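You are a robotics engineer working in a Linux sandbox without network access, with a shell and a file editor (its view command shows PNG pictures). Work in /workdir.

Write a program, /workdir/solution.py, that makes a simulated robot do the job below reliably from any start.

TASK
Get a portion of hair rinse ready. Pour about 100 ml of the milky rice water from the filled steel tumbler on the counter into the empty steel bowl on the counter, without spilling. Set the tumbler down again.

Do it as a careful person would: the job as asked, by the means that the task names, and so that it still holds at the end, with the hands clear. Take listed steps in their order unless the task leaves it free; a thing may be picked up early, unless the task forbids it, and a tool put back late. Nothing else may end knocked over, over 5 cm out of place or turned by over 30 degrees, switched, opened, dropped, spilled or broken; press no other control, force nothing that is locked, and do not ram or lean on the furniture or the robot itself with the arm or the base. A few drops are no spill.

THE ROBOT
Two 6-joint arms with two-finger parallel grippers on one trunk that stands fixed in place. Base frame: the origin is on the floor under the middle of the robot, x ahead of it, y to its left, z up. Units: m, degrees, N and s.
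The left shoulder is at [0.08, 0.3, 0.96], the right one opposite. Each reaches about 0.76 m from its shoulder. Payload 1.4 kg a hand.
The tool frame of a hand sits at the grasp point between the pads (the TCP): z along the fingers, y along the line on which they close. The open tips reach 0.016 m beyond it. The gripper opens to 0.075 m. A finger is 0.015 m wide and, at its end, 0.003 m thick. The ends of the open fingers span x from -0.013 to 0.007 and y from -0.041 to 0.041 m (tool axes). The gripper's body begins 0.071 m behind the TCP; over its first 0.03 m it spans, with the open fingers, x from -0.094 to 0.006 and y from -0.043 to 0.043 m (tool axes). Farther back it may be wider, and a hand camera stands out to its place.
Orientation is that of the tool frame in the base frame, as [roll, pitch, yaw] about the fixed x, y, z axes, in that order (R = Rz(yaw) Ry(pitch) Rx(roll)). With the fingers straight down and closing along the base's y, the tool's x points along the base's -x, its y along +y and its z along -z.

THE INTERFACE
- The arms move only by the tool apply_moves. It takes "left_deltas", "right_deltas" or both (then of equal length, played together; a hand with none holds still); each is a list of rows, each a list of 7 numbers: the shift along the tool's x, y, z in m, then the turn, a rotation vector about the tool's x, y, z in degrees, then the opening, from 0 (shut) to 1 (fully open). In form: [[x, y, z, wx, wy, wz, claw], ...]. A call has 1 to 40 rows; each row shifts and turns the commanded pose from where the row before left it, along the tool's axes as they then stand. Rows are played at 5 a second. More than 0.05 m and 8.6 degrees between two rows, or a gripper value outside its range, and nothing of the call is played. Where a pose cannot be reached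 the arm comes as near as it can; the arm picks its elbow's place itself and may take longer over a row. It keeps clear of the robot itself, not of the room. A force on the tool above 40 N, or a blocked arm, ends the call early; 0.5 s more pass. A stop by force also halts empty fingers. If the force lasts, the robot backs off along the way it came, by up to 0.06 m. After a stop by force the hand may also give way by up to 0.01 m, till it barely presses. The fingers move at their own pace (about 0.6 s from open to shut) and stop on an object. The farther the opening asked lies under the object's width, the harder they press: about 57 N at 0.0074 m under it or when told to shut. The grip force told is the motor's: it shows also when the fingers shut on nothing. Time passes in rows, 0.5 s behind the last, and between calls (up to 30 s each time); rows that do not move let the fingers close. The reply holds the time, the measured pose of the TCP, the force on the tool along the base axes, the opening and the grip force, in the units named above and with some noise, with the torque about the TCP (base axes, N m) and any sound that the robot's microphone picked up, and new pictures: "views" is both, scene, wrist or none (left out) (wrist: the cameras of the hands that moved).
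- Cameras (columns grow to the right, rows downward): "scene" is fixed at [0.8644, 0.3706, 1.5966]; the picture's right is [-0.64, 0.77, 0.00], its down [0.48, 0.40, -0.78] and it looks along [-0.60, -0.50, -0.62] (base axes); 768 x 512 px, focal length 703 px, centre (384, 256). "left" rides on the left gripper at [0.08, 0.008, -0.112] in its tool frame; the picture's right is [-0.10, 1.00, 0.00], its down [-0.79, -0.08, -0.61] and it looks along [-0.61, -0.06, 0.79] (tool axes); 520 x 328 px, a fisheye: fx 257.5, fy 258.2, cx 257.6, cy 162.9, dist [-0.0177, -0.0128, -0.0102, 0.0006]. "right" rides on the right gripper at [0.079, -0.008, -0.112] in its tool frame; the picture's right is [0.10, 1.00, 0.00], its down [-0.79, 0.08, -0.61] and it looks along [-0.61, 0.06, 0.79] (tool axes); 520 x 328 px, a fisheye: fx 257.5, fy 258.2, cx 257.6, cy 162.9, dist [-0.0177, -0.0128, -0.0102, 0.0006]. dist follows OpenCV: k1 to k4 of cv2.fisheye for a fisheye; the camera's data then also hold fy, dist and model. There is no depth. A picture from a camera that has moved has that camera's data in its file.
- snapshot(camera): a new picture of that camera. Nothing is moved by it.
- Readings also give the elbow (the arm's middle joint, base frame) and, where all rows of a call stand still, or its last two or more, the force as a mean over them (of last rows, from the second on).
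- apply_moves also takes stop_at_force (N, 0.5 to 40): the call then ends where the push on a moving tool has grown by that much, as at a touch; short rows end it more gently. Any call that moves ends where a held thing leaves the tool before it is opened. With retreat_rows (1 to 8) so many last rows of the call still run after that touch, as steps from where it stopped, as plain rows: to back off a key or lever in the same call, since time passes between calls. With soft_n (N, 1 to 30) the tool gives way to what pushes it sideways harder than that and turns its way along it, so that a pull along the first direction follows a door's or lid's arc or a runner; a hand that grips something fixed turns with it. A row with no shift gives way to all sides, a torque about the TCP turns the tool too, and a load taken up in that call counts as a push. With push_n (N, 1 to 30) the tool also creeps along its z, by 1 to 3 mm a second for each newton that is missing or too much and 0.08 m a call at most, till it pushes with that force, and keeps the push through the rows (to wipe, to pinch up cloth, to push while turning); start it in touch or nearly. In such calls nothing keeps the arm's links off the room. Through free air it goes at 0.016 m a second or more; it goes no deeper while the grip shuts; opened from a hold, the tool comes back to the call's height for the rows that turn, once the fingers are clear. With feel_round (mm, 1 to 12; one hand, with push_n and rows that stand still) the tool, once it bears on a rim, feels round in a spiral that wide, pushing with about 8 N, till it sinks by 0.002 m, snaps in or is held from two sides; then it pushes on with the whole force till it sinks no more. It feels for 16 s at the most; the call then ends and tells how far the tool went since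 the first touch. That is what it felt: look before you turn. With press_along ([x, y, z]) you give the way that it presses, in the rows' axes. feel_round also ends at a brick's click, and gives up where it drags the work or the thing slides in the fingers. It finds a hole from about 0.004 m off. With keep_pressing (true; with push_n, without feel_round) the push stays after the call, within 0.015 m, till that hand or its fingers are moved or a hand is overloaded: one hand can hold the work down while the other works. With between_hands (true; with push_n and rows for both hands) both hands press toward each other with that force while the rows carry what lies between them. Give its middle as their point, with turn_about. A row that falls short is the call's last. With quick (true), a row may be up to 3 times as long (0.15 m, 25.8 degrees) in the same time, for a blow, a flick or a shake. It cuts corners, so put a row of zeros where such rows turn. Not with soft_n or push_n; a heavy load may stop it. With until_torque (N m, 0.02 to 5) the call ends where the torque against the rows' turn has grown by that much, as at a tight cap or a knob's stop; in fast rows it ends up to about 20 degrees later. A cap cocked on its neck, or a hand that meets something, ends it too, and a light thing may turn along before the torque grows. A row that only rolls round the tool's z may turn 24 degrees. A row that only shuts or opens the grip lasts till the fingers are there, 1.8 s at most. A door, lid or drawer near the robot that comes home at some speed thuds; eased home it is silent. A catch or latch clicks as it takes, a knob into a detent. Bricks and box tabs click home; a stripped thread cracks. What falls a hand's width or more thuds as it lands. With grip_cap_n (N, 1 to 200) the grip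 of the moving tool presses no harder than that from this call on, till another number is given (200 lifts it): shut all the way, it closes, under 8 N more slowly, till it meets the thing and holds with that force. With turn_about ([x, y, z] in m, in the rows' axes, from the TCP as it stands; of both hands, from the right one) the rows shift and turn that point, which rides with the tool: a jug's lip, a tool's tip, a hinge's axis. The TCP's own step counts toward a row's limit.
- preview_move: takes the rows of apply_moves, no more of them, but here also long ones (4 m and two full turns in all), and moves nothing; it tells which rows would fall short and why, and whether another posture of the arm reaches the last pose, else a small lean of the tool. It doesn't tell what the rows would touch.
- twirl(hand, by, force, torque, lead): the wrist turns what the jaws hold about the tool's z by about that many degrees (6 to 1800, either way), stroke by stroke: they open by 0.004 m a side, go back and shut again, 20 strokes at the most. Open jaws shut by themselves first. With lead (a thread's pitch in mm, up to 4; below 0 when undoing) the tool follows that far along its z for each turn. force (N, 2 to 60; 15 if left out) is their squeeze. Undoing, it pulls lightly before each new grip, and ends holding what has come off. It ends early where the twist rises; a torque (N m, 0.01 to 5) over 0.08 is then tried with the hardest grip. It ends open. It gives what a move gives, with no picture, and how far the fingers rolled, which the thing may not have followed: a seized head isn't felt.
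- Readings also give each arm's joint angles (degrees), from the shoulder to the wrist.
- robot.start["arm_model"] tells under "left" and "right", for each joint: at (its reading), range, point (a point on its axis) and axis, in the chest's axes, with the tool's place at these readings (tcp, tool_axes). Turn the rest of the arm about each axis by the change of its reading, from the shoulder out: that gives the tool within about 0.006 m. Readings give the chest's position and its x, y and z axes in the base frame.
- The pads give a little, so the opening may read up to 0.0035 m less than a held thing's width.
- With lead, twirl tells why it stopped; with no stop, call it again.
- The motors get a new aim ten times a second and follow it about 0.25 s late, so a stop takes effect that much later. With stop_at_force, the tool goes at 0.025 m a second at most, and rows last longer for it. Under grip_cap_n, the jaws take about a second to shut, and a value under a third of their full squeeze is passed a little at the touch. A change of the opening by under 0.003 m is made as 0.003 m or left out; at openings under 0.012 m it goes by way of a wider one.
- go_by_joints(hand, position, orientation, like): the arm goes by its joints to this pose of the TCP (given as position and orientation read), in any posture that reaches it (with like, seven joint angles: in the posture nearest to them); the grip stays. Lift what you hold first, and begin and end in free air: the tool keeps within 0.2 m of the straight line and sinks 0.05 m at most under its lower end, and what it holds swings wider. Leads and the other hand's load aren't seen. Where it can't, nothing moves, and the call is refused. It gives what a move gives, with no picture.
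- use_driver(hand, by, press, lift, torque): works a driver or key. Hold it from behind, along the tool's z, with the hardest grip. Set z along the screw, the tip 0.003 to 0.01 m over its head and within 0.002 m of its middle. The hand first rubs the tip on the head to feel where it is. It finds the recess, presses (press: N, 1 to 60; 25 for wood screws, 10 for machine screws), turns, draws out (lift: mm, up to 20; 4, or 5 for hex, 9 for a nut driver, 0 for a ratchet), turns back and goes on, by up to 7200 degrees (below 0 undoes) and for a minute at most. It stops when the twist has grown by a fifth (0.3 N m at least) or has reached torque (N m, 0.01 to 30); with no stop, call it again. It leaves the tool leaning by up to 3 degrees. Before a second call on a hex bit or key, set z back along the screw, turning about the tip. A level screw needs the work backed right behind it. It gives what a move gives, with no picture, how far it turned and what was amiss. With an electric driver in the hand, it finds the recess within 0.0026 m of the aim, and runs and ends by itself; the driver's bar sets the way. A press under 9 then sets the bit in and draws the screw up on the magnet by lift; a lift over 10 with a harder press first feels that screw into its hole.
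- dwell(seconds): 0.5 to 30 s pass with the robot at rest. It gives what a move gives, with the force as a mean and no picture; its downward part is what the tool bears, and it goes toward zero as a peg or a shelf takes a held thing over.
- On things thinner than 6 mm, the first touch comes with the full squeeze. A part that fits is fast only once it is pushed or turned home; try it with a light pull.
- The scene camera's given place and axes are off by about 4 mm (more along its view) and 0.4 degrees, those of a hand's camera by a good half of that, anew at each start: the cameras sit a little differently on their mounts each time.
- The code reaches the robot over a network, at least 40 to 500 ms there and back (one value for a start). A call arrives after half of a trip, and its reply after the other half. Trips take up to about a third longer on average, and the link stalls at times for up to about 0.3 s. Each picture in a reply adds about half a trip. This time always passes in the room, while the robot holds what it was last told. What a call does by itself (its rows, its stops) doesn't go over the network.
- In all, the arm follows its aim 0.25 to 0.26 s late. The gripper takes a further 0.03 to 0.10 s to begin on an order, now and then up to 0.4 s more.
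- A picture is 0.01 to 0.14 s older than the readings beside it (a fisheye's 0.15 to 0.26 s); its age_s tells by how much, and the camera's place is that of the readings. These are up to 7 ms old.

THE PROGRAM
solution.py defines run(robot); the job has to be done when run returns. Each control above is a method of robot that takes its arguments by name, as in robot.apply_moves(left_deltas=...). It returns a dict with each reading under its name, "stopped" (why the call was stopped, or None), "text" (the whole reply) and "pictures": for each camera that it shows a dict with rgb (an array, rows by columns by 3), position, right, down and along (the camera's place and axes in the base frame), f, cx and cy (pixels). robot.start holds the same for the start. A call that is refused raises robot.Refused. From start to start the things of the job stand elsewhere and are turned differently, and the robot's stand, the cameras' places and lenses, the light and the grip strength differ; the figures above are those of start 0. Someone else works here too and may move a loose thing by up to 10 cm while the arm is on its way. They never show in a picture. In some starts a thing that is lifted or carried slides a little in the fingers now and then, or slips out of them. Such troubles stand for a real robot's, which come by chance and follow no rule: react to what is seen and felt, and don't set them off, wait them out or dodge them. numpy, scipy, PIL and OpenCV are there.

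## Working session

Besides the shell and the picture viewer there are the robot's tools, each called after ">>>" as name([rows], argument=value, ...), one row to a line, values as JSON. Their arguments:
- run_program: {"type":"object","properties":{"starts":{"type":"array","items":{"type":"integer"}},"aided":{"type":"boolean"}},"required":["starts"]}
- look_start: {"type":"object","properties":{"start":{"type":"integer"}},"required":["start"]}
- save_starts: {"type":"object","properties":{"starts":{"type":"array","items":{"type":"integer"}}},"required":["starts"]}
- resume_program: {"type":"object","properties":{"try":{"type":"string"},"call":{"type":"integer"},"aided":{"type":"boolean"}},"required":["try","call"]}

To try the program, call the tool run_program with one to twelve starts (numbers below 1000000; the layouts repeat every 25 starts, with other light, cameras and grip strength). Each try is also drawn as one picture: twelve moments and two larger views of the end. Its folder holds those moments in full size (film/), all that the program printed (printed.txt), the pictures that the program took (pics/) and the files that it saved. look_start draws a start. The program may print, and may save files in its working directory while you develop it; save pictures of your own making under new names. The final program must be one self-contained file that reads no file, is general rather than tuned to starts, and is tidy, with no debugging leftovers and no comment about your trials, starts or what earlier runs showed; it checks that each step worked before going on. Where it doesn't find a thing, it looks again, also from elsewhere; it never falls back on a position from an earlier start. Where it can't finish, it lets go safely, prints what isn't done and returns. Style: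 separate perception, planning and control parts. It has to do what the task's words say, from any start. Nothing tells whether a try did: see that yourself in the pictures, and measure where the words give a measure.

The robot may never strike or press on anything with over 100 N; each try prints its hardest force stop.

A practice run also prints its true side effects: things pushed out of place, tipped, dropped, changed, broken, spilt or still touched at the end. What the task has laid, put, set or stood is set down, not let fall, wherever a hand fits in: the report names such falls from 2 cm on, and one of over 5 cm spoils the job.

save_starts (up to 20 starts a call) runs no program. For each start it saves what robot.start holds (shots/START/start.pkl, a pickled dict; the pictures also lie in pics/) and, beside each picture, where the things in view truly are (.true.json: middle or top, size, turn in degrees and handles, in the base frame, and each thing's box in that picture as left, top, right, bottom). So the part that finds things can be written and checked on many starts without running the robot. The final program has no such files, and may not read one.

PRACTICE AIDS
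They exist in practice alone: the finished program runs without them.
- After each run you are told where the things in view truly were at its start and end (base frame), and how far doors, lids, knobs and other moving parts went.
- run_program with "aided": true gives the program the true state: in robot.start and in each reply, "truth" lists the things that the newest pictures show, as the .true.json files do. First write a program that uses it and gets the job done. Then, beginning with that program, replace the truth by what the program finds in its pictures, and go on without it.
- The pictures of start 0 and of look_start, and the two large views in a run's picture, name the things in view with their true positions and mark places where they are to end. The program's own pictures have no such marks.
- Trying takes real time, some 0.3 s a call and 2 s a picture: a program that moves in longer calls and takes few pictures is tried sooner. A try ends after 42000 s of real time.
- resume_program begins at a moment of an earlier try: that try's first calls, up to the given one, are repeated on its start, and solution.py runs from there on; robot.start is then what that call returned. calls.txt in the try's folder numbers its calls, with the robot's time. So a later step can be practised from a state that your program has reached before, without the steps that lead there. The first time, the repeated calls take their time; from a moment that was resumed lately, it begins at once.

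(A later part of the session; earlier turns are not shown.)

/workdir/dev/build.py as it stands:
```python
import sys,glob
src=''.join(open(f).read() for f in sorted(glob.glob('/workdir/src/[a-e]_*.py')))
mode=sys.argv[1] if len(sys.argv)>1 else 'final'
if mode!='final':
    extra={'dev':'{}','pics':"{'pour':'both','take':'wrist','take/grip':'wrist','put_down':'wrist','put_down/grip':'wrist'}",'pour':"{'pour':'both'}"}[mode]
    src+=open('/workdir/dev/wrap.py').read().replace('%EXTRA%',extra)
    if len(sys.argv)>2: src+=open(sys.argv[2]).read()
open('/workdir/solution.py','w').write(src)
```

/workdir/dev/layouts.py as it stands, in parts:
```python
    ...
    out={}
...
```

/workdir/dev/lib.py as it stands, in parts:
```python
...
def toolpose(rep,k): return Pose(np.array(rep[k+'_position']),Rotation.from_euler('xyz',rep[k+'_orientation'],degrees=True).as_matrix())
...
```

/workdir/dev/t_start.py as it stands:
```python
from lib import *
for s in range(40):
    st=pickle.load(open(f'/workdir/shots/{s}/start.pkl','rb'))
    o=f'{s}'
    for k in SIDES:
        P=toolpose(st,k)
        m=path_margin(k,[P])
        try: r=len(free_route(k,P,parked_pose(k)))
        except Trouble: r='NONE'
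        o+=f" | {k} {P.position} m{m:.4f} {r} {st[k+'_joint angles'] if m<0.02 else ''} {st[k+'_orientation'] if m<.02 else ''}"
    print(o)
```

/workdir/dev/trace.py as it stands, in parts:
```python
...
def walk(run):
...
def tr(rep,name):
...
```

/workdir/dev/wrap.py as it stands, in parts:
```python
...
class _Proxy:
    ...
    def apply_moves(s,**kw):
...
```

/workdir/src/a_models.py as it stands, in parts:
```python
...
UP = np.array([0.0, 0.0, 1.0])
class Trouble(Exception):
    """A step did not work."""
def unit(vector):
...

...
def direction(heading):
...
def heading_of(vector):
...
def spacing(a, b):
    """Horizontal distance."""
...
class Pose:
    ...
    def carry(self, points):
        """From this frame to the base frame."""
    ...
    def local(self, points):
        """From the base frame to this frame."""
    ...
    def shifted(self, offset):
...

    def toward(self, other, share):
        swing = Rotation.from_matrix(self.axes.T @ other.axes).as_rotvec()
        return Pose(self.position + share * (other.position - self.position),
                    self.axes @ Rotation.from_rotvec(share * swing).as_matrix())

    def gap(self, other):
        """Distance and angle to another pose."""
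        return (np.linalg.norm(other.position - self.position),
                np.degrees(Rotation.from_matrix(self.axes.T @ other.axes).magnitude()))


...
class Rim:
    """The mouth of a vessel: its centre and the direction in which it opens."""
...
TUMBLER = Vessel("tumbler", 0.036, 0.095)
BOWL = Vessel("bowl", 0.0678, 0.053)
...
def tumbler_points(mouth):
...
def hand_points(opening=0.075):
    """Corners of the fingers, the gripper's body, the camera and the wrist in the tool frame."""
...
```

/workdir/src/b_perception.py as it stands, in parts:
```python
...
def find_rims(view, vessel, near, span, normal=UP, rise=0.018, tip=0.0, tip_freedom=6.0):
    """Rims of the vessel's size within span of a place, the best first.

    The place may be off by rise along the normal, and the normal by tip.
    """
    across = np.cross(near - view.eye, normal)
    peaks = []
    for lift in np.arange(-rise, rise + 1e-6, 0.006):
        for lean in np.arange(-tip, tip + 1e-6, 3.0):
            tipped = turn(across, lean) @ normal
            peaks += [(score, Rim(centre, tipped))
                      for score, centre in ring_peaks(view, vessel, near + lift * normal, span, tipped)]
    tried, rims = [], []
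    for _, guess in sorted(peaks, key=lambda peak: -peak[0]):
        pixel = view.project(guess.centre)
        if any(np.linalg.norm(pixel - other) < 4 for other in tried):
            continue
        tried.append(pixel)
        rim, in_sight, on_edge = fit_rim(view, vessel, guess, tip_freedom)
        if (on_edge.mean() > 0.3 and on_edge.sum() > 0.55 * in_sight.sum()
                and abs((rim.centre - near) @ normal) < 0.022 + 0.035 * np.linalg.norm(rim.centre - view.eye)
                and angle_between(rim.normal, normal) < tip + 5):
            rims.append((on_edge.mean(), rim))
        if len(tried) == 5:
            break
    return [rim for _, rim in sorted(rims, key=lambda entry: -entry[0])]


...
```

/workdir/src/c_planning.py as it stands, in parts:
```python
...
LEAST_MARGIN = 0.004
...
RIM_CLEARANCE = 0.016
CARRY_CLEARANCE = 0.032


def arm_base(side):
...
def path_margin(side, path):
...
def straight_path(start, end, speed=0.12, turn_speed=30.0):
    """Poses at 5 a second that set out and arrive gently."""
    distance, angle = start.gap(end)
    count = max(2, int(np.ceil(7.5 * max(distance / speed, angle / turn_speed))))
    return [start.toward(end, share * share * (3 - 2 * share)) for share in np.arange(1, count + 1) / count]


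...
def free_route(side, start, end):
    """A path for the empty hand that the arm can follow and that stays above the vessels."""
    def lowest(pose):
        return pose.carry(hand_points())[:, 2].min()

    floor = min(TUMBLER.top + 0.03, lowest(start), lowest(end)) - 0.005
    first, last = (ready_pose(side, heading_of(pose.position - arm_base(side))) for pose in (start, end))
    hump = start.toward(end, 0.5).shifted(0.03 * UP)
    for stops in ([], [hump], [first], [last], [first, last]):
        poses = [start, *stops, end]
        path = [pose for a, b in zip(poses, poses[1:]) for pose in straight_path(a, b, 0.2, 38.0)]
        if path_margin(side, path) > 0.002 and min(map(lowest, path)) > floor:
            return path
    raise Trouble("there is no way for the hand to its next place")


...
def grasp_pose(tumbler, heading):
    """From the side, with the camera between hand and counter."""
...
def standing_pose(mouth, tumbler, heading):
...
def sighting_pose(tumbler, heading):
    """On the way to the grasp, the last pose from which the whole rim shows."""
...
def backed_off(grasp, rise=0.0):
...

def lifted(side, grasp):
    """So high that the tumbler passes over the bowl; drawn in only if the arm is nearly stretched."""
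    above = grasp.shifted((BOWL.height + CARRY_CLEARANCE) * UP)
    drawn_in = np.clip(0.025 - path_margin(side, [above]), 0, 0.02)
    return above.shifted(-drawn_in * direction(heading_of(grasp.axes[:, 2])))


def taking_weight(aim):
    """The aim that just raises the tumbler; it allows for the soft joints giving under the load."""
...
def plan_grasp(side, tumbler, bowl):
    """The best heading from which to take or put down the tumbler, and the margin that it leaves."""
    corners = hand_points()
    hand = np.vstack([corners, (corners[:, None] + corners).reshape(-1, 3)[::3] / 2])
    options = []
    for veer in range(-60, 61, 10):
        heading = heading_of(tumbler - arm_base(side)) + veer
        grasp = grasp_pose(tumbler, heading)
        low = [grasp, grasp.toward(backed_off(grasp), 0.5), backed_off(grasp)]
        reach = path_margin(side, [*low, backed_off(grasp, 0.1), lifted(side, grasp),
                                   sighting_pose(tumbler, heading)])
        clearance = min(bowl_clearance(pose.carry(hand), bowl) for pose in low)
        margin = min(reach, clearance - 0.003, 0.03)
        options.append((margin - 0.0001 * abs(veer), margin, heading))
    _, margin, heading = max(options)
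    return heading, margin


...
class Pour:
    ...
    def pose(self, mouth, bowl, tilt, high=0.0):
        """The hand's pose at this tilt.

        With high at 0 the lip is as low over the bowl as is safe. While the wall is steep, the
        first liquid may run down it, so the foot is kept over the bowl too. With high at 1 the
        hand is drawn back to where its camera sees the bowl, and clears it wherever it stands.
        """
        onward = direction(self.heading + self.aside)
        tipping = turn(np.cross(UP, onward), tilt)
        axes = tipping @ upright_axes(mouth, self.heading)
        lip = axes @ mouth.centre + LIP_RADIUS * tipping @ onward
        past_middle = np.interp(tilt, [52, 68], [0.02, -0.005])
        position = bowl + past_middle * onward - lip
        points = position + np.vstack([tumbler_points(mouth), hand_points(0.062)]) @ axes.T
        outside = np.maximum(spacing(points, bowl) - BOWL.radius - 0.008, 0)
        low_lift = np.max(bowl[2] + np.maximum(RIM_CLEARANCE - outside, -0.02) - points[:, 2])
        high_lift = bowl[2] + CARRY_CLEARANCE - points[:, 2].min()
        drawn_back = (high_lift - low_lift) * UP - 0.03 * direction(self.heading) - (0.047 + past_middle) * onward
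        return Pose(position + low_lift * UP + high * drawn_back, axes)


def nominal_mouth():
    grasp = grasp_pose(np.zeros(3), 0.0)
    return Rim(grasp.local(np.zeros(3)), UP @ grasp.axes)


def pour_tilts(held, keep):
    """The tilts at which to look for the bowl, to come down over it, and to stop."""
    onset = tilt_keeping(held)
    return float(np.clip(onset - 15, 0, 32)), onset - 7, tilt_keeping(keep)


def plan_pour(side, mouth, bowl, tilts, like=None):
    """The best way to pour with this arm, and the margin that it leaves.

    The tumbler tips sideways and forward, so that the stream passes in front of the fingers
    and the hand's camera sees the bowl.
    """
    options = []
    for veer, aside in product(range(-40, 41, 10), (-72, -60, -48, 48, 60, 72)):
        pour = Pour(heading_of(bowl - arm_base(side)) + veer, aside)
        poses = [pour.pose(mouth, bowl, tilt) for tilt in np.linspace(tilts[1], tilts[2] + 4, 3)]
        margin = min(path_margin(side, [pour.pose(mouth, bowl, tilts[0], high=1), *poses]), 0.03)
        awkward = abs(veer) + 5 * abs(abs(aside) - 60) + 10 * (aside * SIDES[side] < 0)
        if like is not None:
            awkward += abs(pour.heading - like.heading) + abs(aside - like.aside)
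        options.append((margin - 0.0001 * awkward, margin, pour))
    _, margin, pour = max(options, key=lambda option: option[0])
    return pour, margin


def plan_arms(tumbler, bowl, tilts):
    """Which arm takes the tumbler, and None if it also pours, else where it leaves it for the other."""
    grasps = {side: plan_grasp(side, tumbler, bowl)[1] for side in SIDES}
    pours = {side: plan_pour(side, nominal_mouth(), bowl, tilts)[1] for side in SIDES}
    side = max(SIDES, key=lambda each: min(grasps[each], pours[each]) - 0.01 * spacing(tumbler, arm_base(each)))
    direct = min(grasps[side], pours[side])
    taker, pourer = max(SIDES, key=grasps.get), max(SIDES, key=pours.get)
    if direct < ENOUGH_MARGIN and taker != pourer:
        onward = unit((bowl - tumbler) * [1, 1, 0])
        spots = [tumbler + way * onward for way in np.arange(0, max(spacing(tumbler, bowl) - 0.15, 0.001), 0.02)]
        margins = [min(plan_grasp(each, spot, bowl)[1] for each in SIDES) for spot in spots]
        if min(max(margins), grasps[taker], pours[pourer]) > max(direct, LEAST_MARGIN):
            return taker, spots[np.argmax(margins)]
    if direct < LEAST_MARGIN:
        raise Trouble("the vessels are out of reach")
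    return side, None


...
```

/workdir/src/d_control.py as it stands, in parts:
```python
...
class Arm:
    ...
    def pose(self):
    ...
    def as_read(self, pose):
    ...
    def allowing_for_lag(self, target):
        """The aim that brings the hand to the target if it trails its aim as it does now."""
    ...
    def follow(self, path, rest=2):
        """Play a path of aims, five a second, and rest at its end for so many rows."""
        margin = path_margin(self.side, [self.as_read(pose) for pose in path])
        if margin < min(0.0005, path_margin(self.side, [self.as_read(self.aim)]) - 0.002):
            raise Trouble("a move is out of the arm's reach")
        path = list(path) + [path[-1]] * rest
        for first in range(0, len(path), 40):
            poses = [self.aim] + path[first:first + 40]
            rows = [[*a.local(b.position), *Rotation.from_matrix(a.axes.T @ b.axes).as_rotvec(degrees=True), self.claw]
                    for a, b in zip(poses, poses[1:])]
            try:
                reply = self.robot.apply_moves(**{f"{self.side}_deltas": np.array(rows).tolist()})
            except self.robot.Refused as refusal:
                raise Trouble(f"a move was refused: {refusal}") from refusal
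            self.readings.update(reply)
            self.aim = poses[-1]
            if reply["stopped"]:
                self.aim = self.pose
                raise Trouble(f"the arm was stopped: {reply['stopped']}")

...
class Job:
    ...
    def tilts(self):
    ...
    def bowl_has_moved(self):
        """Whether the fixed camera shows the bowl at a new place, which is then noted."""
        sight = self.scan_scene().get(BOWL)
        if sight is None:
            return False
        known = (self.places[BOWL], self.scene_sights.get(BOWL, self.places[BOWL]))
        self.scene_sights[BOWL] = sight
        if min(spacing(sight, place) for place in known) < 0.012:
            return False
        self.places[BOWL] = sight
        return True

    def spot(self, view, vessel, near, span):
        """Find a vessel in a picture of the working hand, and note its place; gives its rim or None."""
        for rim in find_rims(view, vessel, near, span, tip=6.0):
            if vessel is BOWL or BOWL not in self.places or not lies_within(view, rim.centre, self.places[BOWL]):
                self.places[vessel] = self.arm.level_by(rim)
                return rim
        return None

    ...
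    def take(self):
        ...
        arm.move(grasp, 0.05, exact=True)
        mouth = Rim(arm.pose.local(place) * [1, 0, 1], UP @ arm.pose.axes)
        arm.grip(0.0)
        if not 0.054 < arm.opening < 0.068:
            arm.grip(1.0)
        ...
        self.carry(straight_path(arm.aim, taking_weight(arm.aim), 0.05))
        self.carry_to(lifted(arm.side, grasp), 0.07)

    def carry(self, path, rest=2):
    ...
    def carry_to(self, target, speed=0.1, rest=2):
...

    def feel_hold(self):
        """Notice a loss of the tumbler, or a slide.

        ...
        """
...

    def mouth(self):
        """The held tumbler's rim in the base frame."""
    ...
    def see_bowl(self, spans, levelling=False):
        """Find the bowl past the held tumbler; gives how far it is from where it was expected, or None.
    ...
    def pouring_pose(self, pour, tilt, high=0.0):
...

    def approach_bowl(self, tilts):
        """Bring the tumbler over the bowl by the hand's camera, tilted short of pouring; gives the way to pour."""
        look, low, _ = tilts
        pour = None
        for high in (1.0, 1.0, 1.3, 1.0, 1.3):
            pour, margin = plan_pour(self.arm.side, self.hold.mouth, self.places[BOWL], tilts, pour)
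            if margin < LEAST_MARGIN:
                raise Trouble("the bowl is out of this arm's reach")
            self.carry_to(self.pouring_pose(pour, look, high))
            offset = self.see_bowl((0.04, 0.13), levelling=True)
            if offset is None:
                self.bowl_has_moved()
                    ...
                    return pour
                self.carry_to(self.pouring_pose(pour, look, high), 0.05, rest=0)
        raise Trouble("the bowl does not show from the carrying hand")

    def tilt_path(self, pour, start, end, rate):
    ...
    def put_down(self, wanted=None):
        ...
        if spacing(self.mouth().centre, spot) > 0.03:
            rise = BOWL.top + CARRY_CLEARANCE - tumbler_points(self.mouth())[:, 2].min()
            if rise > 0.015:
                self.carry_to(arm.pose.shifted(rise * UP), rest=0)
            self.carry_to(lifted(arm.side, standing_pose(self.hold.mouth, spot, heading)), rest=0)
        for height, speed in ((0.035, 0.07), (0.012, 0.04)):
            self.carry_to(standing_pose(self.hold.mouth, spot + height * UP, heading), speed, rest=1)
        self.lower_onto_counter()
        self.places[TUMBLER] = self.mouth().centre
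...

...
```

View /workdir/dev/v.png

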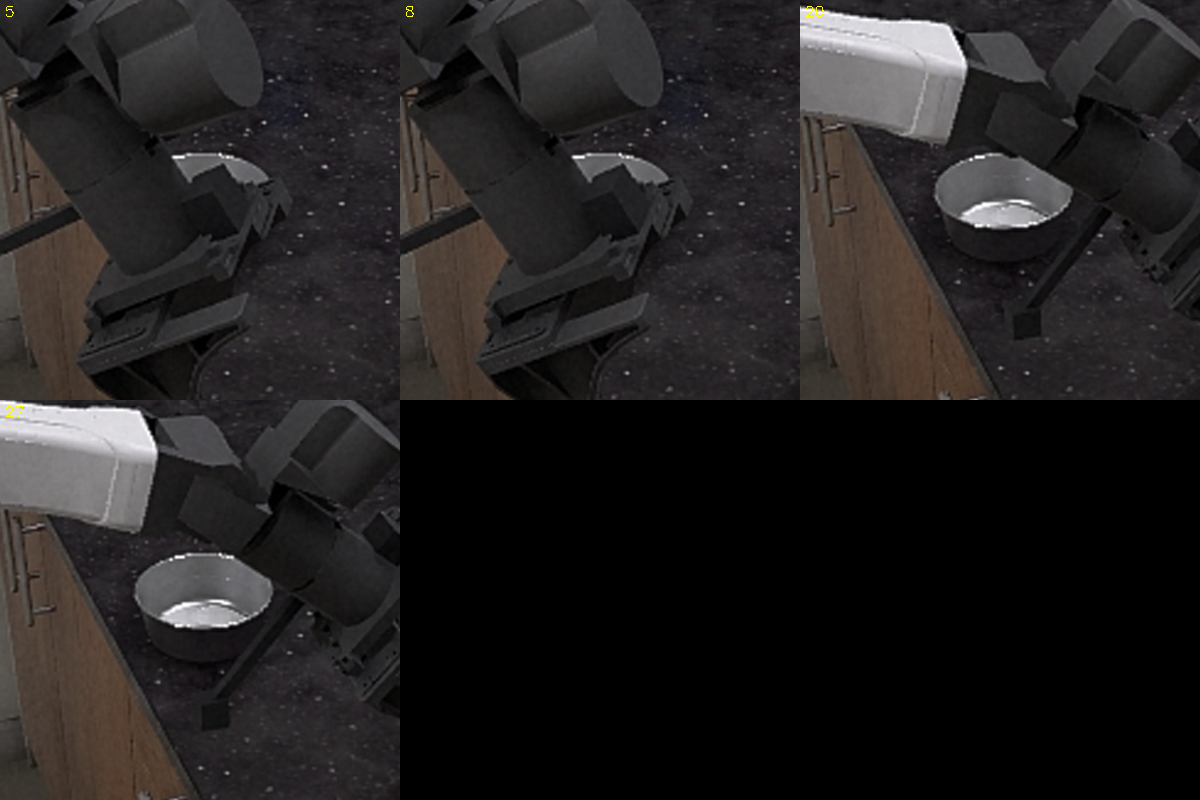

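```bash
cd /workdir/dev && cat > t_lag.py <<'E'
from trace import *
import os
for d in sorted(sum((glob.glob('/workdir/runs/'+a) for a in sys.argv[1:]),[])):
    run=os.path.basename(d); L=list(walk(run)); o=[]
    for n,(i,e,l) in enumerate(L[:-1]):
        st=e.get('state'); nx=L[n+1][1].get('state')
        if e['kind']!='move' or not st or not nx or nx.get('side')!=st['side']: continue
        if not(e['tag'].startswith('take') or e['tag'] in('put_down','pour/approach_bowl')): continue
        k=st['side']; P=toolpose(l,k); lag=(nx['aim'][0]-P.position)*1000
        t=tr(e['rep'],'tumbler')
        o.append(f"{e['tag'].split('/')[-1][:2]}{'*' if st['mouth'] is not None else ''}:{P.position[2]*1000:.0f}({lag[2]:+.0f})"+(f"[{(t['centre'][2]-.9275)*1000:.0f}]" if t and st['mouth'] is not None else ''))
    print(run,' '.join(o))
E
python3 t_lag.py '010*'
```

```text
010_start10 ta:1048(-12) ta:943(-16) ta:914(-11) ta:920(-11) ta:919(-11) ta:917(-10) gr:917(-9) ta*:927(+16)[10] ta*:1003(+17)[87] ap*:1013(+14)[93] ap*:1005(+12)[85] pu*:1013(+4)[97] pu*:961(-5)[45] pu*:929(-6)[13]
010_start11 ta:1012(+41) ta:923(+27) ta:926(+42) ta:954(+30) ta:944(+28) ta:944(+26) gr:944(+25) ta*:947(+58)[2] ta*:1024(+60)[79] pu*:1067(+0)[1] ta:1026(+26) ta:938(+12) ta:936(+18) ta:947(+14) ta:944(+12) ta:943(+12) gr:944(+11) ta*:946(+44)[3] ta*:1027(+44)[62] pu*:1051(+25)[85] pu*:988(+18)[22] pu*:966(+10)[2] ta:1032(+12) ta:942(-2) ta:928(+2) ta:934(-0) ta:935(-3) ta:933(-4) gr:933(-4) ta*:935(+29)[1] ta*:1012(+34)[77] ap*:1029(+29)[97] ap*:1022(+24)[89] pu*:1031(+9)[99] pu*:972(+4)[41] pu*:942(+3)[11]
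010_start12 ta:1053(+9) ta:966(-7) ta:948(-5) ta:954(-8) ta:952(-10) ta:952(-12) gr:952(-12) ta*:955(+21)[1] ta*:1026(+30)[72] ap*:1015(+48)[68] ap*:1042(+43)[95] pu*:1082(+0)[129] pu*:995(-7)[41] pu*:959(-2)[7]
010_start13 
010_start14 ta:1066(-4) ta:975(-16) ta:947(-12) ta:956(-16) ta:953(-18) ta:953(-20) gr:951(-18) ta*:954(+15)[2] ta*:1031(+20)[77] ap*:1018(+48)[72] ap*:1025(+61)[77] pu*:1097(-8)[145] pu*:998(-18)[46] pu*:963(-15)[11]
010_start15 ta:1022(+17) ta:933(+6) ta:926(+10) ta:932(+8) ta:932(+7) ta:930(+7) gr:930(+7) ta*:934(+39)[3] ta*:1014(+40)[83] pu*:1032(+24)[99] pu*:972(+18)[39] pu*:942(+18)[10] ta:1039(+5) ta:953(-10) ta:929(-4) ta:939(-8) ta:936(-9) ta:936(-10) gr:936(-10) ta*:940(+21)[3] ta*:1011(+30)[73] ap*:1026(+24)[95] ap*:1024(+20)[95] pu*:1037(+2)[101] pu*:977(-5)[41] pu*:948(-5)[12]
010_start16 ta:1034(+3) ta:944(-8) ta:922(-2) ta:931(-4) ta:929(-5) ta:929(-5) gr:929(-5) ta*:933(+26)[4] ta*:1012(+27)[83] ap*:1036(+14)[105] ap*:1014(+13)[83] pu*:1017(+12)[87] pu*:975(+0)[46] pu*:940(+0)[12]
010_start17 ta:1034(+28) ta:944(+10) ta:939(+17) ta:951(+12) ta:948(+10) ta:947(+9) gr:947(+9) ta*:950(+41)[1] ta*:1026(+46)[77] ap*:1060(+26)[113] ap*:1037(+22)[89] pu*:1033(+29)[85] pu*:996(+15)[48] pu*:959(+14)[11]
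010_start18 ta:1018(+10) ta:1025(+6) ta:934(-3) ta:916(+4) ta:923(+4) ta:924(+3) ta:923(+3) gr:923(+3) ta*:927(+33)[4] ta*:1009(+33)[85] ap*:1032(+14)[109] ap*:1011(+11)[87] pu*:1000(+15)[77] pu*:965(+8)[42] pu*:936(+7)[13]
010_start19 ta:1042(-2) ta:948(-13) ta:920(-5) ta:930(-8) ta:928(-9) ta:928(-9) gr:928(-9) ta*:932(+21)[3] ta*:1012(+22)[83] ap*:1022(+22)[91] ap*:1023(+14)[91] pu*:1018(+2)[91] pu*:967(-5)[40] pu*:937(-5)[10]
```

```bash
cd /workdir && rm -rf src_v7 && cp -r src src_v7 && python3 - <<'E'
def sub(f,a,b):
    s=open(f).read(); assert s.count(a)==1,(f,a,s.count(a)); open(f,'w').write(s.replace(a,b))
C,P,B='src/d_control.py','src/c_planning.py','src/b_perception.py'
# rows in the axes as read
sub(C,'''        margin = path_margin(self.side, [self.as_read(pose) for pose in path])
        if margin < min(0.0005, path_margin(self.side, [self.as_read(self.aim)]) - 0.002):
            raise Trouble("a move is out of the arm's reach")
        path = list(path) + [path[-1]] * rest
        for first in range(0, len(path), 40):
            poses = [self.aim] + path[first:first + 40]
            rows = [[*a.local(b.position), *Rotation.from_matrix(a.axes.T @ b.axes).as_rotvec(degrees=True), self.claw]
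                    for a, b in zip(poses, poses[1:])]
            try:
                reply = self.robot.apply_moves(**{f"{self.side}_deltas": np.array(rows).tolist()})
            except self.robot.Refused as refusal:
                raise Trouble(f"a move was refused: {refusal}") from refusal
            self.readings.update(reply)
            self.aim = poses[-1]
''','''        aims = [self.aim, *path] + [path[-1]] * rest
        poses = [self.as_read(aim) for aim in aims]
        if path_margin(self.side, poses) < min(0.0005, path_margin(self.side, poses[:1]) - 0.002):
            raise Trouble("a move is out of the arm's reach")
        rows = np.array([[*a.local(b.position), *np.degrees(a.swing_to(b)), self.claw]
                         for a, b in zip(poses, poses[1:])]).tolist()
        for first in range(0, len(rows), 40):
            try:
                reply = self.robot.apply_moves(**{f"{self.side}_deltas": rows[first:first + 40]})
            except self.robot.Refused as refusal:
                raise Trouble(f"a move was refused: {refusal}") from refusal
            self.readings.update(reply)
            self.aim = aims[min(first + 40, len(rows))]
''')
sub('src/a_models.py','''    def toward(self, other, share):
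        swing = Rotation.from_matrix(self.axes.T @ other.axes).as_rotvec()
        return Pose(self.position + share * (other.position - self.position),
                    self.axes @ Rotation.from_rotvec(share * swing).as_matrix())

    def gap(self, other):
        """Distance and angle to another pose."""
        return (np.linalg.norm(other.position - self.position),
                np.degrees(Rotation.from_matrix(self.axes.T @ other.axes).magnitude()))
''','''    def swing_to(self, other):
        """The turn to another pose, as a rotation vector in this frame."""
        return Rotation.from_matrix(self.axes.T @ other.axes).as_rotvec(degrees=True)

    def toward(self, other, share):
        return Pose(self.position + share * (other.position - self.position),
                    self.axes @ Rotation.from_rotvec(share * self.swing_to(other), degrees=True).as_matrix())
''')
sub(C,'*np.degrees(a.swing_to(b))','*a.swing_to(b)')
sub(P,'''    distance, angle = start.gap(end)
''','''    distance, angle = np.linalg.norm(end.position - start.position), np.linalg.norm(start.swing_to(end))
''')
# start at a joint's limit
sub(P,'''    first, last = (ready_pose''','''    least_margin = min(0.002, path_margin(side, [start]) - 0.002)
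    first, last = (ready_pose''')
sub(P,'path_margin(side, path) > 0.002 and','path_margin(side, path) > least_margin and')
# height range of a rim as seen from a sagging arm
sub(C,'''        """Find a vessel in a picture of the working hand, and note its place; gives its rim or None."""
        for rim in find_rims(view, vessel, near, span, tip=6.0):
''','''        """Find a vessel in a picture of the working hand, and note its place; gives its rim or None.

        A stretched arm hangs lower than it reads, so the rim may seem well above its true height.
        """
        for rim in find_rims(view, vessel, np.r_[near[:2], vessel.top + 0.008], span, rise=0.024, tip=6.0):
''')
sub(B,'< 0.022 + 0.035 * np.linalg.norm(rim.centre - view.eye)','< rise + 0.05 * np.linalg.norm(rim.centre - view.eye)')
# scene check
sub(C,'''        known = (self.places[BOWL], self.scene_sights.get(BOWL, self.places[BOWL]))
        self.scene_sights[BOWL] = sight
        if min(spacing(sight, place) for place in known) < 0.012:
            return False
''','''        earlier = self.scene_sights.get(BOWL, self.places[BOWL])
        self.scene_sights[BOWL] = sight
        if spacing(sight, earlier) < 0.012 or spacing(sight, self.places[BOWL]) < 0.03:
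            return False
''')
# low carry
sub(P,'''CARRY_CLEARANCE = 0.032
''','''CARRY_CLEARANCE = 0.032
CARRY_HEIGHT = 0.02
''')
sub(P,'''def lifted(side, grasp):
    """So high that the tumbler passes over the bowl; drawn in only if the arm is nearly stretched."""
    above = grasp.shifted((BOWL.height + CARRY_CLEARANCE) * UP)
    drawn_in = np.clip(0.025 - path_margin(side, [above]), 0, 0.02)
    return above.shifted(-drawn_in * direction(heading_of(grasp.axes[:, 2])))
''','''def nominal_mouth():
    grasp = grasp_pose(np.zeros(3), 0.0)
    return Rim(grasp.local(np.zeros(3)), UP @ grasp.axes)


def laden_hand_points(mouth):
    return np.vstack([tumbler_points(mouth), hand_points(0.062)])


def at_carrying_height(pose, mouth, bowl, counter):
    """The pose raised or lowered so that the tumbler is low over the counter, but well over the bowl near it."""
    points = pose.carry(laden_hand_points(mouth))
    floor = np.interp(spacing(points, bowl) - BOWL.radius, [0.02, 0.1],
                      [bowl[2] + CARRY_CLEARANCE, counter + CARRY_HEIGHT])
    return pose.shifted(np.max(floor - points[:, 2]) * UP)


def carrying_path(start, end, mouth, bowl, counter):
    across = [at_carrying_height(pose, mouth, bowl, counter) for pose in [start, *straight_path(start, end, 0.1, 22.0)]]
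    return straight_path(start, across[0], 0.07) + across[1:] + straight_path(across[-1], end, 0.07)
''')
sub(P,'''def nominal_mouth():
    grasp = grasp_pose(np.zeros(3), 0.0)
    return Rim(grasp.local(np.zeros(3)), UP @ grasp.axes)


def pour_tilts''','def pour_tilts')
sub(P,'''        reach = path_margin(side, [*low, backed_off(grasp, 0.1), lifted(side, grasp),
                                   sighting_pose(tumbler, heading)])
''','''        lifted = at_carrying_height(grasp, nominal_mouth(), bowl, tumbler[2] - TUMBLER.height)
        reach = path_margin(side, [*low, backed_off(grasp, 0.1), taking_weight(lifted), sighting_pose(tumbler, heading)])
''')
sub(P,'position + np.vstack([tumbler_points(mouth), hand_points(0.062)]) @ axes.T','Pose(position, axes).carry(laden_hand_points(mouth))')
sub(P,'''        margin = min(path_margin(side, [pour.pose(mouth, bowl, tilts[0], high=1), *poses]), 0.03)
''','''        poses += [pour.pose(mouth, bowl, tilt, high=1) for tilt in (0.0, tilts[0])]
        margin = min(path_margin(side, poses), 0.03)
''')
sub(C,'''        self.carry_to(lifted(arm.side, grasp), 0.07)
''','')
sub(C,'''    def feel_hold(self):''','''    def carry_across(self, target):
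        """Take the tumbler to another part of the counter."""
        bowl = self.places[BOWL]
        counter = max(self.hold.home[2] - TUMBLER.height, bowl[2] - BOWL.height)
        path = carrying_path(self.arm.pose, target, self.hold.mouth, bowl, counter)
        self.carry([self.arm.allowing_for_lag(pose) for pose in path], rest=1)

    def feel_hold(self):''')
sub(C,'''        pour = None
        for high in (1.0, 1.0, 1.3, 1.0, 1.3):
            pour, margin = plan_pour(self.arm.side, self.hold.mouth, self.places[BOWL], tilts, pour)
            if margin < LEAST_MARGIN:
                raise Trouble("the bowl is out of this arm's reach")
            self.carry_to(self.pouring_pose(pour, look, high))
            offset = self.see_bowl((0.04, 0.13), levelling=True)
''','''        pour = self.choose_pour(tilts)
        self.carry_across(self.pouring_pose(pour, 0.0, 1.0))
        for high in (1.0, 1.0, 1.3, 1.0, 1.3):
            self.carry_to(self.pouring_pose(pour, look, high))
            offset = self.see_bowl((0.04, 0.13), levelling=True)
''')
sub(C,'''                self.carry_to(self.pouring_pose(pour, look, high), 0.05, rest=0)
''','''                self.carry_to(self.pouring_pose(pour, look, high), 0.05, rest=0)
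            pour = self.choose_pour(tilts, like=pour)
''')
sub(C,'''    def approach_bowl(self, tilts):''','''    def choose_pour(self, tilts, like=None):
        pour, margin = plan_pour(self.arm.side, self.hold.mouth, self.places[BOWL], tilts, like)
        if margin < LEAST_MARGIN:
            raise Trouble("the bowl is out of this arm's reach")
        return pour

    def approach_bowl(self, tilts):''')
sub(C,'''            rise = BOWL.top + CARRY_CLEARANCE - tumbler_points(self.mouth())[:, 2].min()
            if rise > 0.015:
                self.carry_to(arm.pose.shifted(rise * UP), rest=0)
            self.carry_to(lifted(arm.side, standing_pose(self.hold.mouth, spot, heading)), rest=0)
        for height, speed in ((0.035, 0.07), (0.012, 0.04)):
            self.carry_to(standing_pose(self.hold.mouth, spot + height * UP, heading), speed, rest=1)
''','''            self.carry_across(standing_pose(self.hold.mouth, spot + 0.03 * UP, heading))
        for height in (0.025, 0.012):
            self.carry_to(standing_pose(self.hold.mouth, spot + height * UP, heading), 0.04, rest=1)
''')
E
grep -n "gap(\|lifted(" src/*.py dev/t_plan.py; cat dev/t_plan.py; cd dev; python3 t_start.py | grep -n NONE
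```

```text
from lib import *
from layouts import things
tilts=pour_tilts(140,40)
for s in range(25):
    t=things(s); T=np.r_[t['steel tumbler']['centre'][:2],.975]; B=np.r_[t['steel bowl']['centre'][:2],.933]
    t0=time.time(); k,spot=plan_arms(T,B,tilts); dt=time.time()-t0
    o=f'{s:2d} T{T[:2]} B{B[:2]} {k[0]} {None if spot is None else spot[:2]} {dt:.1f}s'
    for kk in SIDES:
        h,m=plan_grasp(kk,T,B); p,mp=plan_pour(kk,nominal_mouth(),B,tilts); o+=f' | {kk[0]} g {h-heading_of(T-arm_base(kk)):.0f} {m*1000:.0f} p {p.heading-heading_of(B-arm_base(kk)):.0f} {p.aside} {mp*1000:.0f}'
    print(o)
p=Pour(0,60); m=nominal_mouth()
for th in(30,40,45,50,55,60,65,70,75):
    P=p.pose(m,np.zeros(3),th); R=turn(np.cross(UP,direction(60)),th); lip=P.carry(m.centre)+LIP_RADIUS*R@direction(60); foot=P.carry(m.centre)-.095*R@UP+.0253*R@direction(60)
    print(th,'lip',round(lip@direction(60)*1000),round(lip[2]*1000),'foot',round(foot@direction(60)*1000),round(foot[2]*1000),'hand low',round(P.carry(hand_points(.062))[:,2].min()*1000),round(volume_kept(th),1))
```

```bash
cd /workdir && python3 - <<'E'
def sub(f,a,b):
    s=open(f).read(); assert s.count(a)==1,(f,a,s.count(a)); open(f,'w').write(s.replace(a,b))
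sub('src/c_planning.py','''        onward = unit((bowl - tumbler) * [1, 1, 0])
''','''        onward = (bowl + (TUMBLER.height - BOWL.height) * UP - tumbler) / spacing(tumbler, bowl)
''')
E
cd dev; python3 t_plan.py; cat t_scene2.py
```

```text
 0 T[ 0.466 -0.148] B[0.431 0.015] r None 0.5s | r g 0 30 p 0 60 30 | l g 30 20 p 0 -60 30
 1 T[0.439 0.068] B[0.454 0.221] l None 0.5s | r g 0 30 p 20 72 22 | l g 20 30 p 0 -60 30
 2 T[ 0.617 -0.159] B[0.597 0.171] r [ 0.6085 -0.0193] 0.8s | r g 0 30 p 20 72 -35 | l g 0 -39 p 0 -60 30
 3 T[ 0.424 -0.187] B[0.418 0.097] r None 0.5s | r g -10 29 p 0 60 30 | l g 0 30 p 0 -60 30
 4 T[ 0.523 -0.151] B[0.527 0.176] l None 0.5s | r g 0 30 p 20 72 9 | l g 0 26 p 0 -60 30
 5 T[ 0.444 -0.19 ] B[ 0.564 -0.008] r None 0.5s | r g 0 30 p 0 60 30 | l g 0 30 p -10 -60 30
 6 T[ 0.594 -0.1  ] B[0.604 0.122] r [ 0.5967 -0.0401] 0.6s | r g 0 30 p 20 72 -11 | l g 0 8 p 0 -60 30
 7 T[ 0.518 -0.184] B[0.571 0.171] r [ 0.5269 -0.1247] 0.8s | r g 0 30 p 20 72 -17 | l g 0 9 p 0 -60 30
 8 T[ 0.575 -0.099] B[0.595 0.049] r None 0.5s | r g 0 30 p 10 72 30 | l g 10 16 p -10 -60 30
 9 T[ 0.473 -0.17 ] B[0.395 0.213] r None 0.5s | r g 0 30 p 20 60 30 | l g 0 30 p 0 -60 30
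10 T[ 0.523 -0.184] B[0.527 0.147] r None 0.5s | r g 0 30 p 20 72 28 | l g 0 6 p 0 -60 30
11 T[ 0.586 -0.221] B[0.585 0.18 ] r [ 0.5856 -0.061 ] 0.9s | r g 0 30 p 20 72 -32 | l g 0 -55 p 0 -60 30
12 T[ 0.512 -0.157] B[0.614 0.146] l None 0.5s | r g 0 30 p 20 72 -32 | l g 0 29 p 0 -60 30
13 T[0.361 0.131] B[0.401 0.296] l None 0.5s | r g 0 30 p 20 72 -9 | l g 30 30 p 0 -60 30
14 T[ 0.492 -0.116] B[0.68  0.133] l None 0.5s | r g 0 30 p 20 72 -74 | l g 0 30 p -10 -72 29
15 T[ 0.586 -0.188] B[0.594 0.193] r [ 0.5889 -0.048 ] 0.9s | r g 0 30 p 20 72 -46 | l g 0 -35 p 0 -60 30
16 T[ 0.484 -0.02 ] B[0.445 0.149] r None 0.5s | r g 0 30 p 10 60 30 | l g 30 30 p 0 -60 30
17 T[ 0.631 -0.14 ] B[0.507 0.173] r None 0.5s | r g 0 30 p 20 72 24 | l g 0 -38 p 0 -60 30
18 T[ 0.555 -0.361] B[ 0.458 -0.027] r None 0.5s | r g 0 30 p 0 60 30 | l g 0 -132 p 0 -60 30
19 T[ 0.583 -0.187] B[0.466 0.041] r None 0.5s | r g 0 30 p 0 60 30 | l g 0 -33 p 0 -60 30
20 T[ 0.461 -0.126] B[0.451 0.123] r None 0.5s | r g 0 30 p 0 60 30 | l g 0 30 p 0 -60 30
21 T[0.454 0.014] B[0.443 0.279] l None 0.5s | r g 0 30 p 20 72 -16 | l g 0 30 p 0 -60 30
22 T[ 0.606 -0.095] B[0.572 0.127] r [ 0.5969 -0.0357] 0.6s | r g 0 30 p 20 72 9 | l g 0 2 p 0 -60 30
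23 T[ 0.554 -0.208] B[0.516 0.152] r None 0.5s | r g 0 30 p 10 72 29 | l g 0 -27 p 0 -60 30
24 T[ 0.473 -0.349] B[0.503 0.044] r None 0.5s | r g 0 30 p 0 60 30 | l g 0 -81 p 0 -60 30
30 lip 20 93 foot -36 16 hand low 43 172.3
40 lip 20 82 foot -49 16 hand low 38 147.6
45 lip 20 76 foot -54 16 hand low 35 133.3
50 lip 20 69 foot -59 16 hand low 32 117.1
55 lip 15 62 foot -68 16 hand low 29 98.1
60 lip 7 51 foot -80 12 hand low 23 75.9
65 lip 0 42 foot -91 10 hand low 18 53.4
70 lip -5 35 foot -98 12 hand low 16 33.2
75 lip -5 31 foot -99 16 hand low 16 16.4
from lib import *
from layouts import things
for s in range(40):
    st=pickle.load(open(f'/workdir/shots/{s}/start.pkl','rb')); v=View(st['pictures']['scene']); t=things(s); o=f'{s}'
    t0=time.time(); B=scene_places(v,BOWL); T=[p for p in scene_places(v,TUMBLER) if not(B and lies_within(v,p,B[0]))]
    for L,n in((B,'steel bowl'),(T,'steel tumbler')): o+=' | '+' '.join(str(((p[:2]-t[n]['centre'][:2])*1000).round().astype(int)) for p in L)
    print(o,round(time.time()-t0,1),end=' ;; ' if s%2==0 else '\n')
m=nominal_mouth()
for s in range(25):
    t=things(s); T=np.r_[t['steel tumbler']['centre'][:2],.975]; B=np.r_[t['steel bowl']['centre'][:2],.933]
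    tl=pour_tilts(150,50); k,spot=plan_arms(T,B,tl); p,mp=plan_pour(k,m,B,tl)
    print(s,k[0],spot is not None,p.aside,round(mp*1000),round(plan_grasp(k,T,B)[1]*1000),end=' ; ')
```

```bash
cd /workdir/dev && python3 t_scene2.py | head -20; cd .. && python3 dev/build.py dev
```

```text
0 | [-1  3] | [-1  4] 0.8 ;; 1 | [8 1] | [6 1] 0.7
2 | [-4  1] | [-5  3] 0.7 ;; 3 | [12  0] | [10  1] 0.7
4 | [ 0 13] | [ 3 11] [ 266 -257] 0.7 ;; 5 | [-10   1] | [-11   2] 0.7
6 | [ -1 -18] | [  1 -22] 0.7 ;; 7 | [-3 -1] | [-2  2] 0.6
8 | [-9  4] | [-8  5] 0.7 ;; 9 | [2 0] | [3 1] 0.7
10 | [-12  -5] | [-14 -12] 0.7 ;; 11 | [0 2] | [-3  3] 0.7
12 | [-6  2] | [-7  4] 0.7 ;; 13 | [-3  6] | [-4  8] 0.7
14 | [-2 -8] | [ -5 -12] 0.7 ;; 15 | [-5  7] | [-3  9] 0.7
16 | [5 8] | [5 7] [ 207 -405] 0.7 ;; 17 | [-12  -7] | [-10  -3] [  79 -255] 0.7
18 | [10 19] | [10 11] 0.7 ;; 19 | [ 0 -3] | [ 0 -2] [ 104 -257] 0.7
20 | [ 3 -5] | [ 4 -2] 0.7 ;; 21 | [ 3 10] | [3 9] 0.7
22 | [3 1] | [2 1] 0.8 ;; 23 | [1 8] | [2 5] 0.7
24 | [-1 -2] | [-1 -1] [201 -88] 0.7 ;; 25 | [-6 -1] | [-6  2] 0.8
26 | [6 2] | [7 1] 0.7 ;; 27 | [ 1 -1] | [ 1 -2] 0.7
28 | [-5  7] | [-7  5] 0.7 ;; 29 | [4 0] | [ 3 -1] 0.7
30 | [ 1 -4] | [ 0 -4] [ 300 -162] 0.6 ;; 31 | [-3  6] | [-3  5] 0.6
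32 | [-4 13] | [-5 15] 0.7 ;; 33 | [1 5] | [1 4] 0.6
34 | [-6 -3] [ 331 -222] | [-5 -3] 0.7 ;; 35 | [-2 -1] | [-2 -1] 0.8
36 | [0 2] | [-3  0] 0.8 ;; 37 | [1 6] | [0 6] 0.7
38 | [-8  6] | [-8  6] 0.8 ;; 39 | [ 5 -6] | [ 3 -8] [ 273 -244] [ 266 -396] 0.6
```

>>> run_program(starts=[11,13,14,2,21,22,23,24], aided=true)

```text
start 11: the program ran to its end; ended at 204 s after 84 calls; force stops 0; side effects: none; picture: runs/011_start11/film.png
truly, at the start (base frame, m): steel tumbler middle [0.586, -0.221, 0.928], turned 6.0 degrees; steel bowl middle [0.585, 0.18, 0.906], turned 5.0 degrees; top drawer unit drawer middle [0.752, -0.225, 0.755], slid to 0.0 (shut 0.0, open 0.475); right pot cupboard door middle [0.554, 0.251, 0.475], turned to 0.0 degrees (shut 0.0, open 94.0)
truly, at the end (base frame, m): steel tumbler middle [0.595, -0.064, 0.928], turned 18.0 degrees; steel bowl middle [0.585, 0.18, 0.906], turned 5.0 degrees
truly, parts that move: top drawer unit drawer slides from 0 (shut) to 475 (open) mm: 0 at the start, 0 to 0 on the way, 0 at the end; right pot cupboard door turns from 0 (shut) to 94 (open) degrees: 0 at the start, 0 to 0 on the way, 0 at the end; second drawer unit drawer slides from 0 (shut) to 475 (open) mm: 0 at the start, 0 to 0 on the way, 0 at the end; kitchen scale tare button slides from 0 (shut) to 2 (open) mm: -0 at the start, -0 to -0 on the way, -0 at the end
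The tumbler holds 131 ml.
The tumbler holds 28 ml.
Done: about 103 ml are in the bowl, and the tumbler stands on the counter.

start 13: the program ran to its end; ended at 117 s after 55 calls; force stops 0; side effects: none; picture: runs/011_start13/film.png
truly, at the start (base frame, m): steel tumbler middle [0.361, 0.131, 0.928], turned 57.0 degrees; steel bowl middle [0.401, 0.296, 0.906], turned 156.0 degrees; top drawer unit drawer middle [0.552, -0.225, 0.755], slid to 0.0 (shut 0.0, open 0.475); second drawer unit drawer middle [0.552, -0.225, 0.605], slid to 0.0 (shut 0.0, open 0.475); kitchen scale tare button middle [0.606, 0.557, 0.899], slid to -0.0 (shut 0.0, open 0.002)
truly, at the end (base frame, m): steel tumbler middle [0.367, 0.129, 0.928], turned 58.0 degrees; steel bowl middle [0.401, 0.296, 0.906], turned 156.0 degrees
truly, parts that move: top drawer unit drawer slides from 0 (shut) to 475 (open) mm: 0 at the start, 0 to 0 on the way, 0 at the end; second drawer unit drawer slides from 0 (shut) to 475 (open) mm: 0 at the start, 0 to 0 on the way, 0 at the end; kitchen scale tare button slides from 0 (shut) to 2 (open) mm: -0 at the start, -0 to -0 on the way, -0 at the end
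The tumbler holds 131 ml.
The tumbler holds 36 ml.
Done: about 96 ml are in the bowl, and the tumbler stands on the counter.

start 14: the program ran to its end; ended at 137 s after 58 calls; force stops 0; side effects: none; picture: runs/011_start14/film.png
truly, at the start (base frame, m): steel tumbler middle [0.492, -0.116, 0.928], turned 41.0 degrees; steel bowl middle [0.68, 0.133, 0.906], turned -38.0 degrees; top drawer unit drawer middle [0.602, -0.275, 0.755], slid to 0.0 (shut 0.0, open 0.475); kitchen scale tare button middle [0.656, 0.507, 0.899], slid to -0.0 (shut 0.0, open 0.002); second drawer unit drawer middle [0.602, -0.275, 0.605], slid to 0.0 (shut 0.0, open 0.475); right pot cupboard door middle [0.404, 0.201, 0.475], turned to 0.0 degrees (shut 0.0, open 94.0)
truly, at the end (base frame, m): steel tumbler middle [0.498, -0.12, 0.928], turned 41.0 degrees; steel bowl middle [0.68, 0.133, 0.906], turned -38.0 degrees
truly, parts that move: top drawer unit drawer slides from 0 (shut) to 475 (open) mm: 0 at the start, 0 to 0 on the way, 0 at the end; kitchen scale tare button slides from 0 (shut) to 2 (open) mm: -0 at the start, -0 to -0 on the way, -0 at the end; second drawer unit drawer slides from 0 (shut) to 475 (open) mm: 0 at the start, 0 to 0 on the way, 0 at the end; right pot cupboard door turns from 0 (shut) to 94 (open) degrees: 0 at the start, 0 to 0 on the way, 0 at the end
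The tumbler holds 131 ml.
The tumbler holds 25 ml.
Done: about 107 ml are in the bowl, and the tumbler stands on the counter.

start 2: the program ran to its end; ended at 201 s after 87 calls; force stops 0; side effects: none; picture: runs/011_start2/film.png
truly, at the start (base frame, m): steel tumbler middle [0.617, -0.159, 0.928], turned -136.0 degrees; steel bowl middle [0.597, 0.171, 0.906], turned -140.0 degrees; top drawer unit drawer middle [0.752, -0.325, 0.755], slid to 0.0 (shut 0.0, open 0.475); kitchen scale tare button middle [0.806, 0.457, 0.899], slid to -0.0 (shut 0.0, open 0.002)
truly, at the end (base frame, m): steel tumbler middle [0.616, -0.026, 0.928], turned -124.0 degrees; steel bowl middle [0.597, 0.171, 0.906], turned -140.0 degrees
truly, parts that move: top drawer unit drawer slides from 0 (shut) to 475 (open) mm: 0 at the start, 0 to 0 on the way, 0 at the end; kitchen scale tare button slides from 0 (shut) to 2 (open) mm: -0 at the start, -0 to -0 on the way, -0 at the end; second drawer unit drawer slides from 0 (shut) to 475 (open) mm: 0 at the start, 0 to 0 on the way, 0 at the end
The tumbler holds 133 ml.
The tumbler holds 29 ml.
Done: about 105 ml are in the bowl, and the tumbler stands on the counter.

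start 21: the program ran to its end; ended at 148 s after 59 calls; force stops 0; side effects: none; picture: runs/011_start21/film.png
truly, at the start (base frame, m): steel tumbler middle [0.454, 0.014, 0.928], turned -33.0 degrees; steel bowl middle [0.443, 0.279, 0.906], turned -74.0 degrees; top drawer unit drawer middle [0.602, -0.225, 0.755], slid to 0.0 (shut 0.0, open 0.475); kitchen scale tare button middle [0.656, 0.557, 0.899], slid to -0.0 (shut 0.0, open 0.002); second drawer unit drawer middle [0.602, -0.225, 0.605], slid to 0.0 (shut 0.0, open 0.475); right pot cupboard door middle [0.404, 0.251, 0.475], turned to 0.0 degrees (shut 0.0, open 94.0)
truly, at the end (base frame, m): steel tumbler middle [0.46, 0.01, 0.928], turned -33.0 degrees; steel bowl middle [0.443, 0.279, 0.906], turned -74.0 degrees; kitchen scale tare button middle [0.656, 0.557, 0.899], slid to -0.0 (shut 0.0, open 0.002)
truly, parts that move: top drawer unit drawer slides from 0 (shut) to 475 (open) mm: 0 at the start, 0 to 0 on the way, 0 at the end; kitchen scale tare button slides from 0 (shut) to 2 (open) mm: -0 at the start, -0 to -0 on the way, -0 at the end; second drawer unit drawer slides from 0 (shut) to 475 (open) mm: 0 at the start, 0 to 0 on the way, 0 at the end; right pot cupboard door turns from 0 (shut) to 94 (open) degrees: 0 at the start, 0 to 0 on the way, 0 at the end
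The tumbler holds 129 ml.
The tumbler holds 30 ml.
Done: about 99 ml are in the bowl, and the tumbler stands on the counter.

start 22: the program ran to its end; ended at 202 s after 86 calls; force stops 0; side effects: none; picture: runs/011_start22/film.png
truly, at the start (base frame, m): steel tumbler middle [0.606, -0.095, 0.928], turned -114.0 degrees; steel bowl middle [0.572, 0.127, 0.906], turned -60.0 degrees; top drawer unit drawer middle [0.652, -0.325, 0.755], slid to 0.0 (shut 0.0, open 0.475); kitchen scale tare button middle [0.706, 0.457, 0.899], slid to -0.0 (shut 0.0, open 0.002); second drawer unit drawer middle [0.652, -0.325, 0.605], slid to 0.0 (shut 0.0, open 0.475); right pot cupboard door middle [0.454, 0.151, 0.475], turned to 0.0 degrees (shut 0.0, open 94.0)
truly, at the end (base frame, m): steel tumbler middle [0.607, -0.035, 0.928], turned -108.0 degrees; steel bowl middle [0.572, 0.127, 0.906], turned -60.0 degrees
truly, parts that move: top drawer unit drawer slides from 0 (shut) to 475 (open) mm: 0 at the start, 0 to 0 on the way, 0 at the end; kitchen scale tare button slides from 0 (shut) to 2 (open) mm: -0 at the start, -0 to -0 on the way, -0 at the end; second drawer unit drawer slides from 0 (shut) to 475 (open) mm: 0 at the start, 0 to 0 on the way, 0 at the end; right pot cupboard door turns from 0 (shut) to 94 (open) degrees: 0 at the start, 0 to 0 on the way, 0 at the end
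The tumbler holds 134 ml.
The tumbler holds 32 ml.
Done: about 102 ml are in the bowl, and the tumbler stands on the counter.

start 23: the program ran to its end; ended at 143 s after 58 calls; force stops 0; side effects: none; picture: runs/011_start23/film.png
truly, at the start (base frame, m): steel tumbler middle [0.554, -0.208, 0.928], turned 180.0 degrees; steel bowl middle [0.516, 0.152, 0.906], turned 85.0 degrees; top drawer unit drawer middle [0.652, -0.325, 0.755], slid to 0.0 (shut 0.0, open 0.475); kitchen scale tare button middle [0.706, 0.457, 0.899], slid to -0.0 (shut 0.0, open 0.002); second drawer unit drawer middle [0.652, -0.325, 0.605], slid to 0.0 (shut 0.0, open 0.475); right pot cupboard door middle [0.454, 0.151, 0.475], turned to 0.0 degrees (shut 0.0, open 94.0); kitchen scale middle [0.79, 0.515, 0.889], turned -88.0 degrees
truly, at the end (base frame, m): steel tumbler middle [0.56, -0.208, 0.928], turned 179.0 degrees; steel bowl middle [0.516, 0.152, 0.906], turned 85.0 degrees
truly, parts that move: top drawer unit drawer slides from 0 (shut) to 475 (open) mm: 0 at the start, 0 to 0 on the way, 0 at the end; kitchen scale tare button slides from 0 (shut) to 2 (open) mm: -0 at the start, -0 to -0 on the way, -0 at the end; second drawer unit drawer slides from 0 (shut) to 475 (open) mm: 0 at the start, 0 to 0 on the way, 0 at the end; right pot cupboard door turns from 0 (shut) to 94 (open) degrees: 0 at the start, 0 to 0 on the way, 0 at the end
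The tumbler holds 127 ml.
The tumbler holds 24 ml.
Done: about 102 ml are in the bowl, and the tumbler stands on the counter.

start 24: the program ran to its end; ended at 370 s after 113 calls; force stops 0; side effects: none; picture: runs/011_start24/film.png
truly, at the start (base frame, m): steel tumbler middle [0.473, -0.349, 0.928], turned -160.0 degrees; steel bowl middle [0.503, 0.044, 0.906], turned 11.0 degrees; right pot cupboard door middle [0.354, 0.251, 0.475], turned to 0.0 degrees (shut 0.0, open 94.0); left store cupboard door middle [0.354, -0.661, 0.475], turned to 0.0 degrees (shut 0.0, open 94.0); kitchen scale tare button middle [0.606, 0.557, 0.899], slid to -0.0 (shut 0.0, open 0.002); comb middle [0.7, -0.595, 0.882], turned -4.0 degrees; teaspoon middle [0.68, -0.525, 0.887], turned 7.0 degrees
truly, at the end (base frame, m): steel tumbler middle [0.473, -0.349, 0.928], turned -160.0 degrees; steel bowl middle [0.503, 0.044, 0.906], turned 11.0 degrees; kitchen scale tare button middle [0.606, 0.557, 0.899], slid to -0.0 (shut 0.0, open 0.002)
truly, parts that move: right pot cupboard door turns from 0 (shut) to 94 (open) degrees: 0 at the start, 0 to 0 on the way, 0 at the end; left store cupboard door turns from 0 (shut) to 94 (open) degrees: 0 at the start, 0 to 0 on the way, 0 at the end; kitchen scale tare button slides from 0 (shut) to 2 (open) mm: -0 at the start, -0 to -0 on the way, -0 at the end; top drawer unit drawer slides from 0 (shut) to 475 (open) mm: 0 at the start, 0 to 0 on the way, 0 at the end; spray button slides from 0 (shut) to 6 (open) mm: -0 at the start, -0 to -0 on the way, -0 at the end; dial turns from 0 (shut) to 355 (open) degrees: 0 at the start, 0 to 0 on the way, 0 at the end
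A step failed: no liquid line shows in the tumbler.
A step failed: no liquid line shows in the tumbler.
A step failed: no liquid line shows in the tumbler.
A step failed: no liquid line shows in the tumbler.
A step failed: no liquid line shows in the tumbler.
A step failed: no liquid line shows in the tumbler.
A step failed: no liquid line shows in the tumbler.
A step failed: no liquid line shows in the tumbler.
A step failed: no liquid line shows in the tumbler.
A step failed: no liquid line shows in the tumbler.
Not done: no liquid line shows in the tumbler. About 0 ml of 100 are known to be in the bowl.
```

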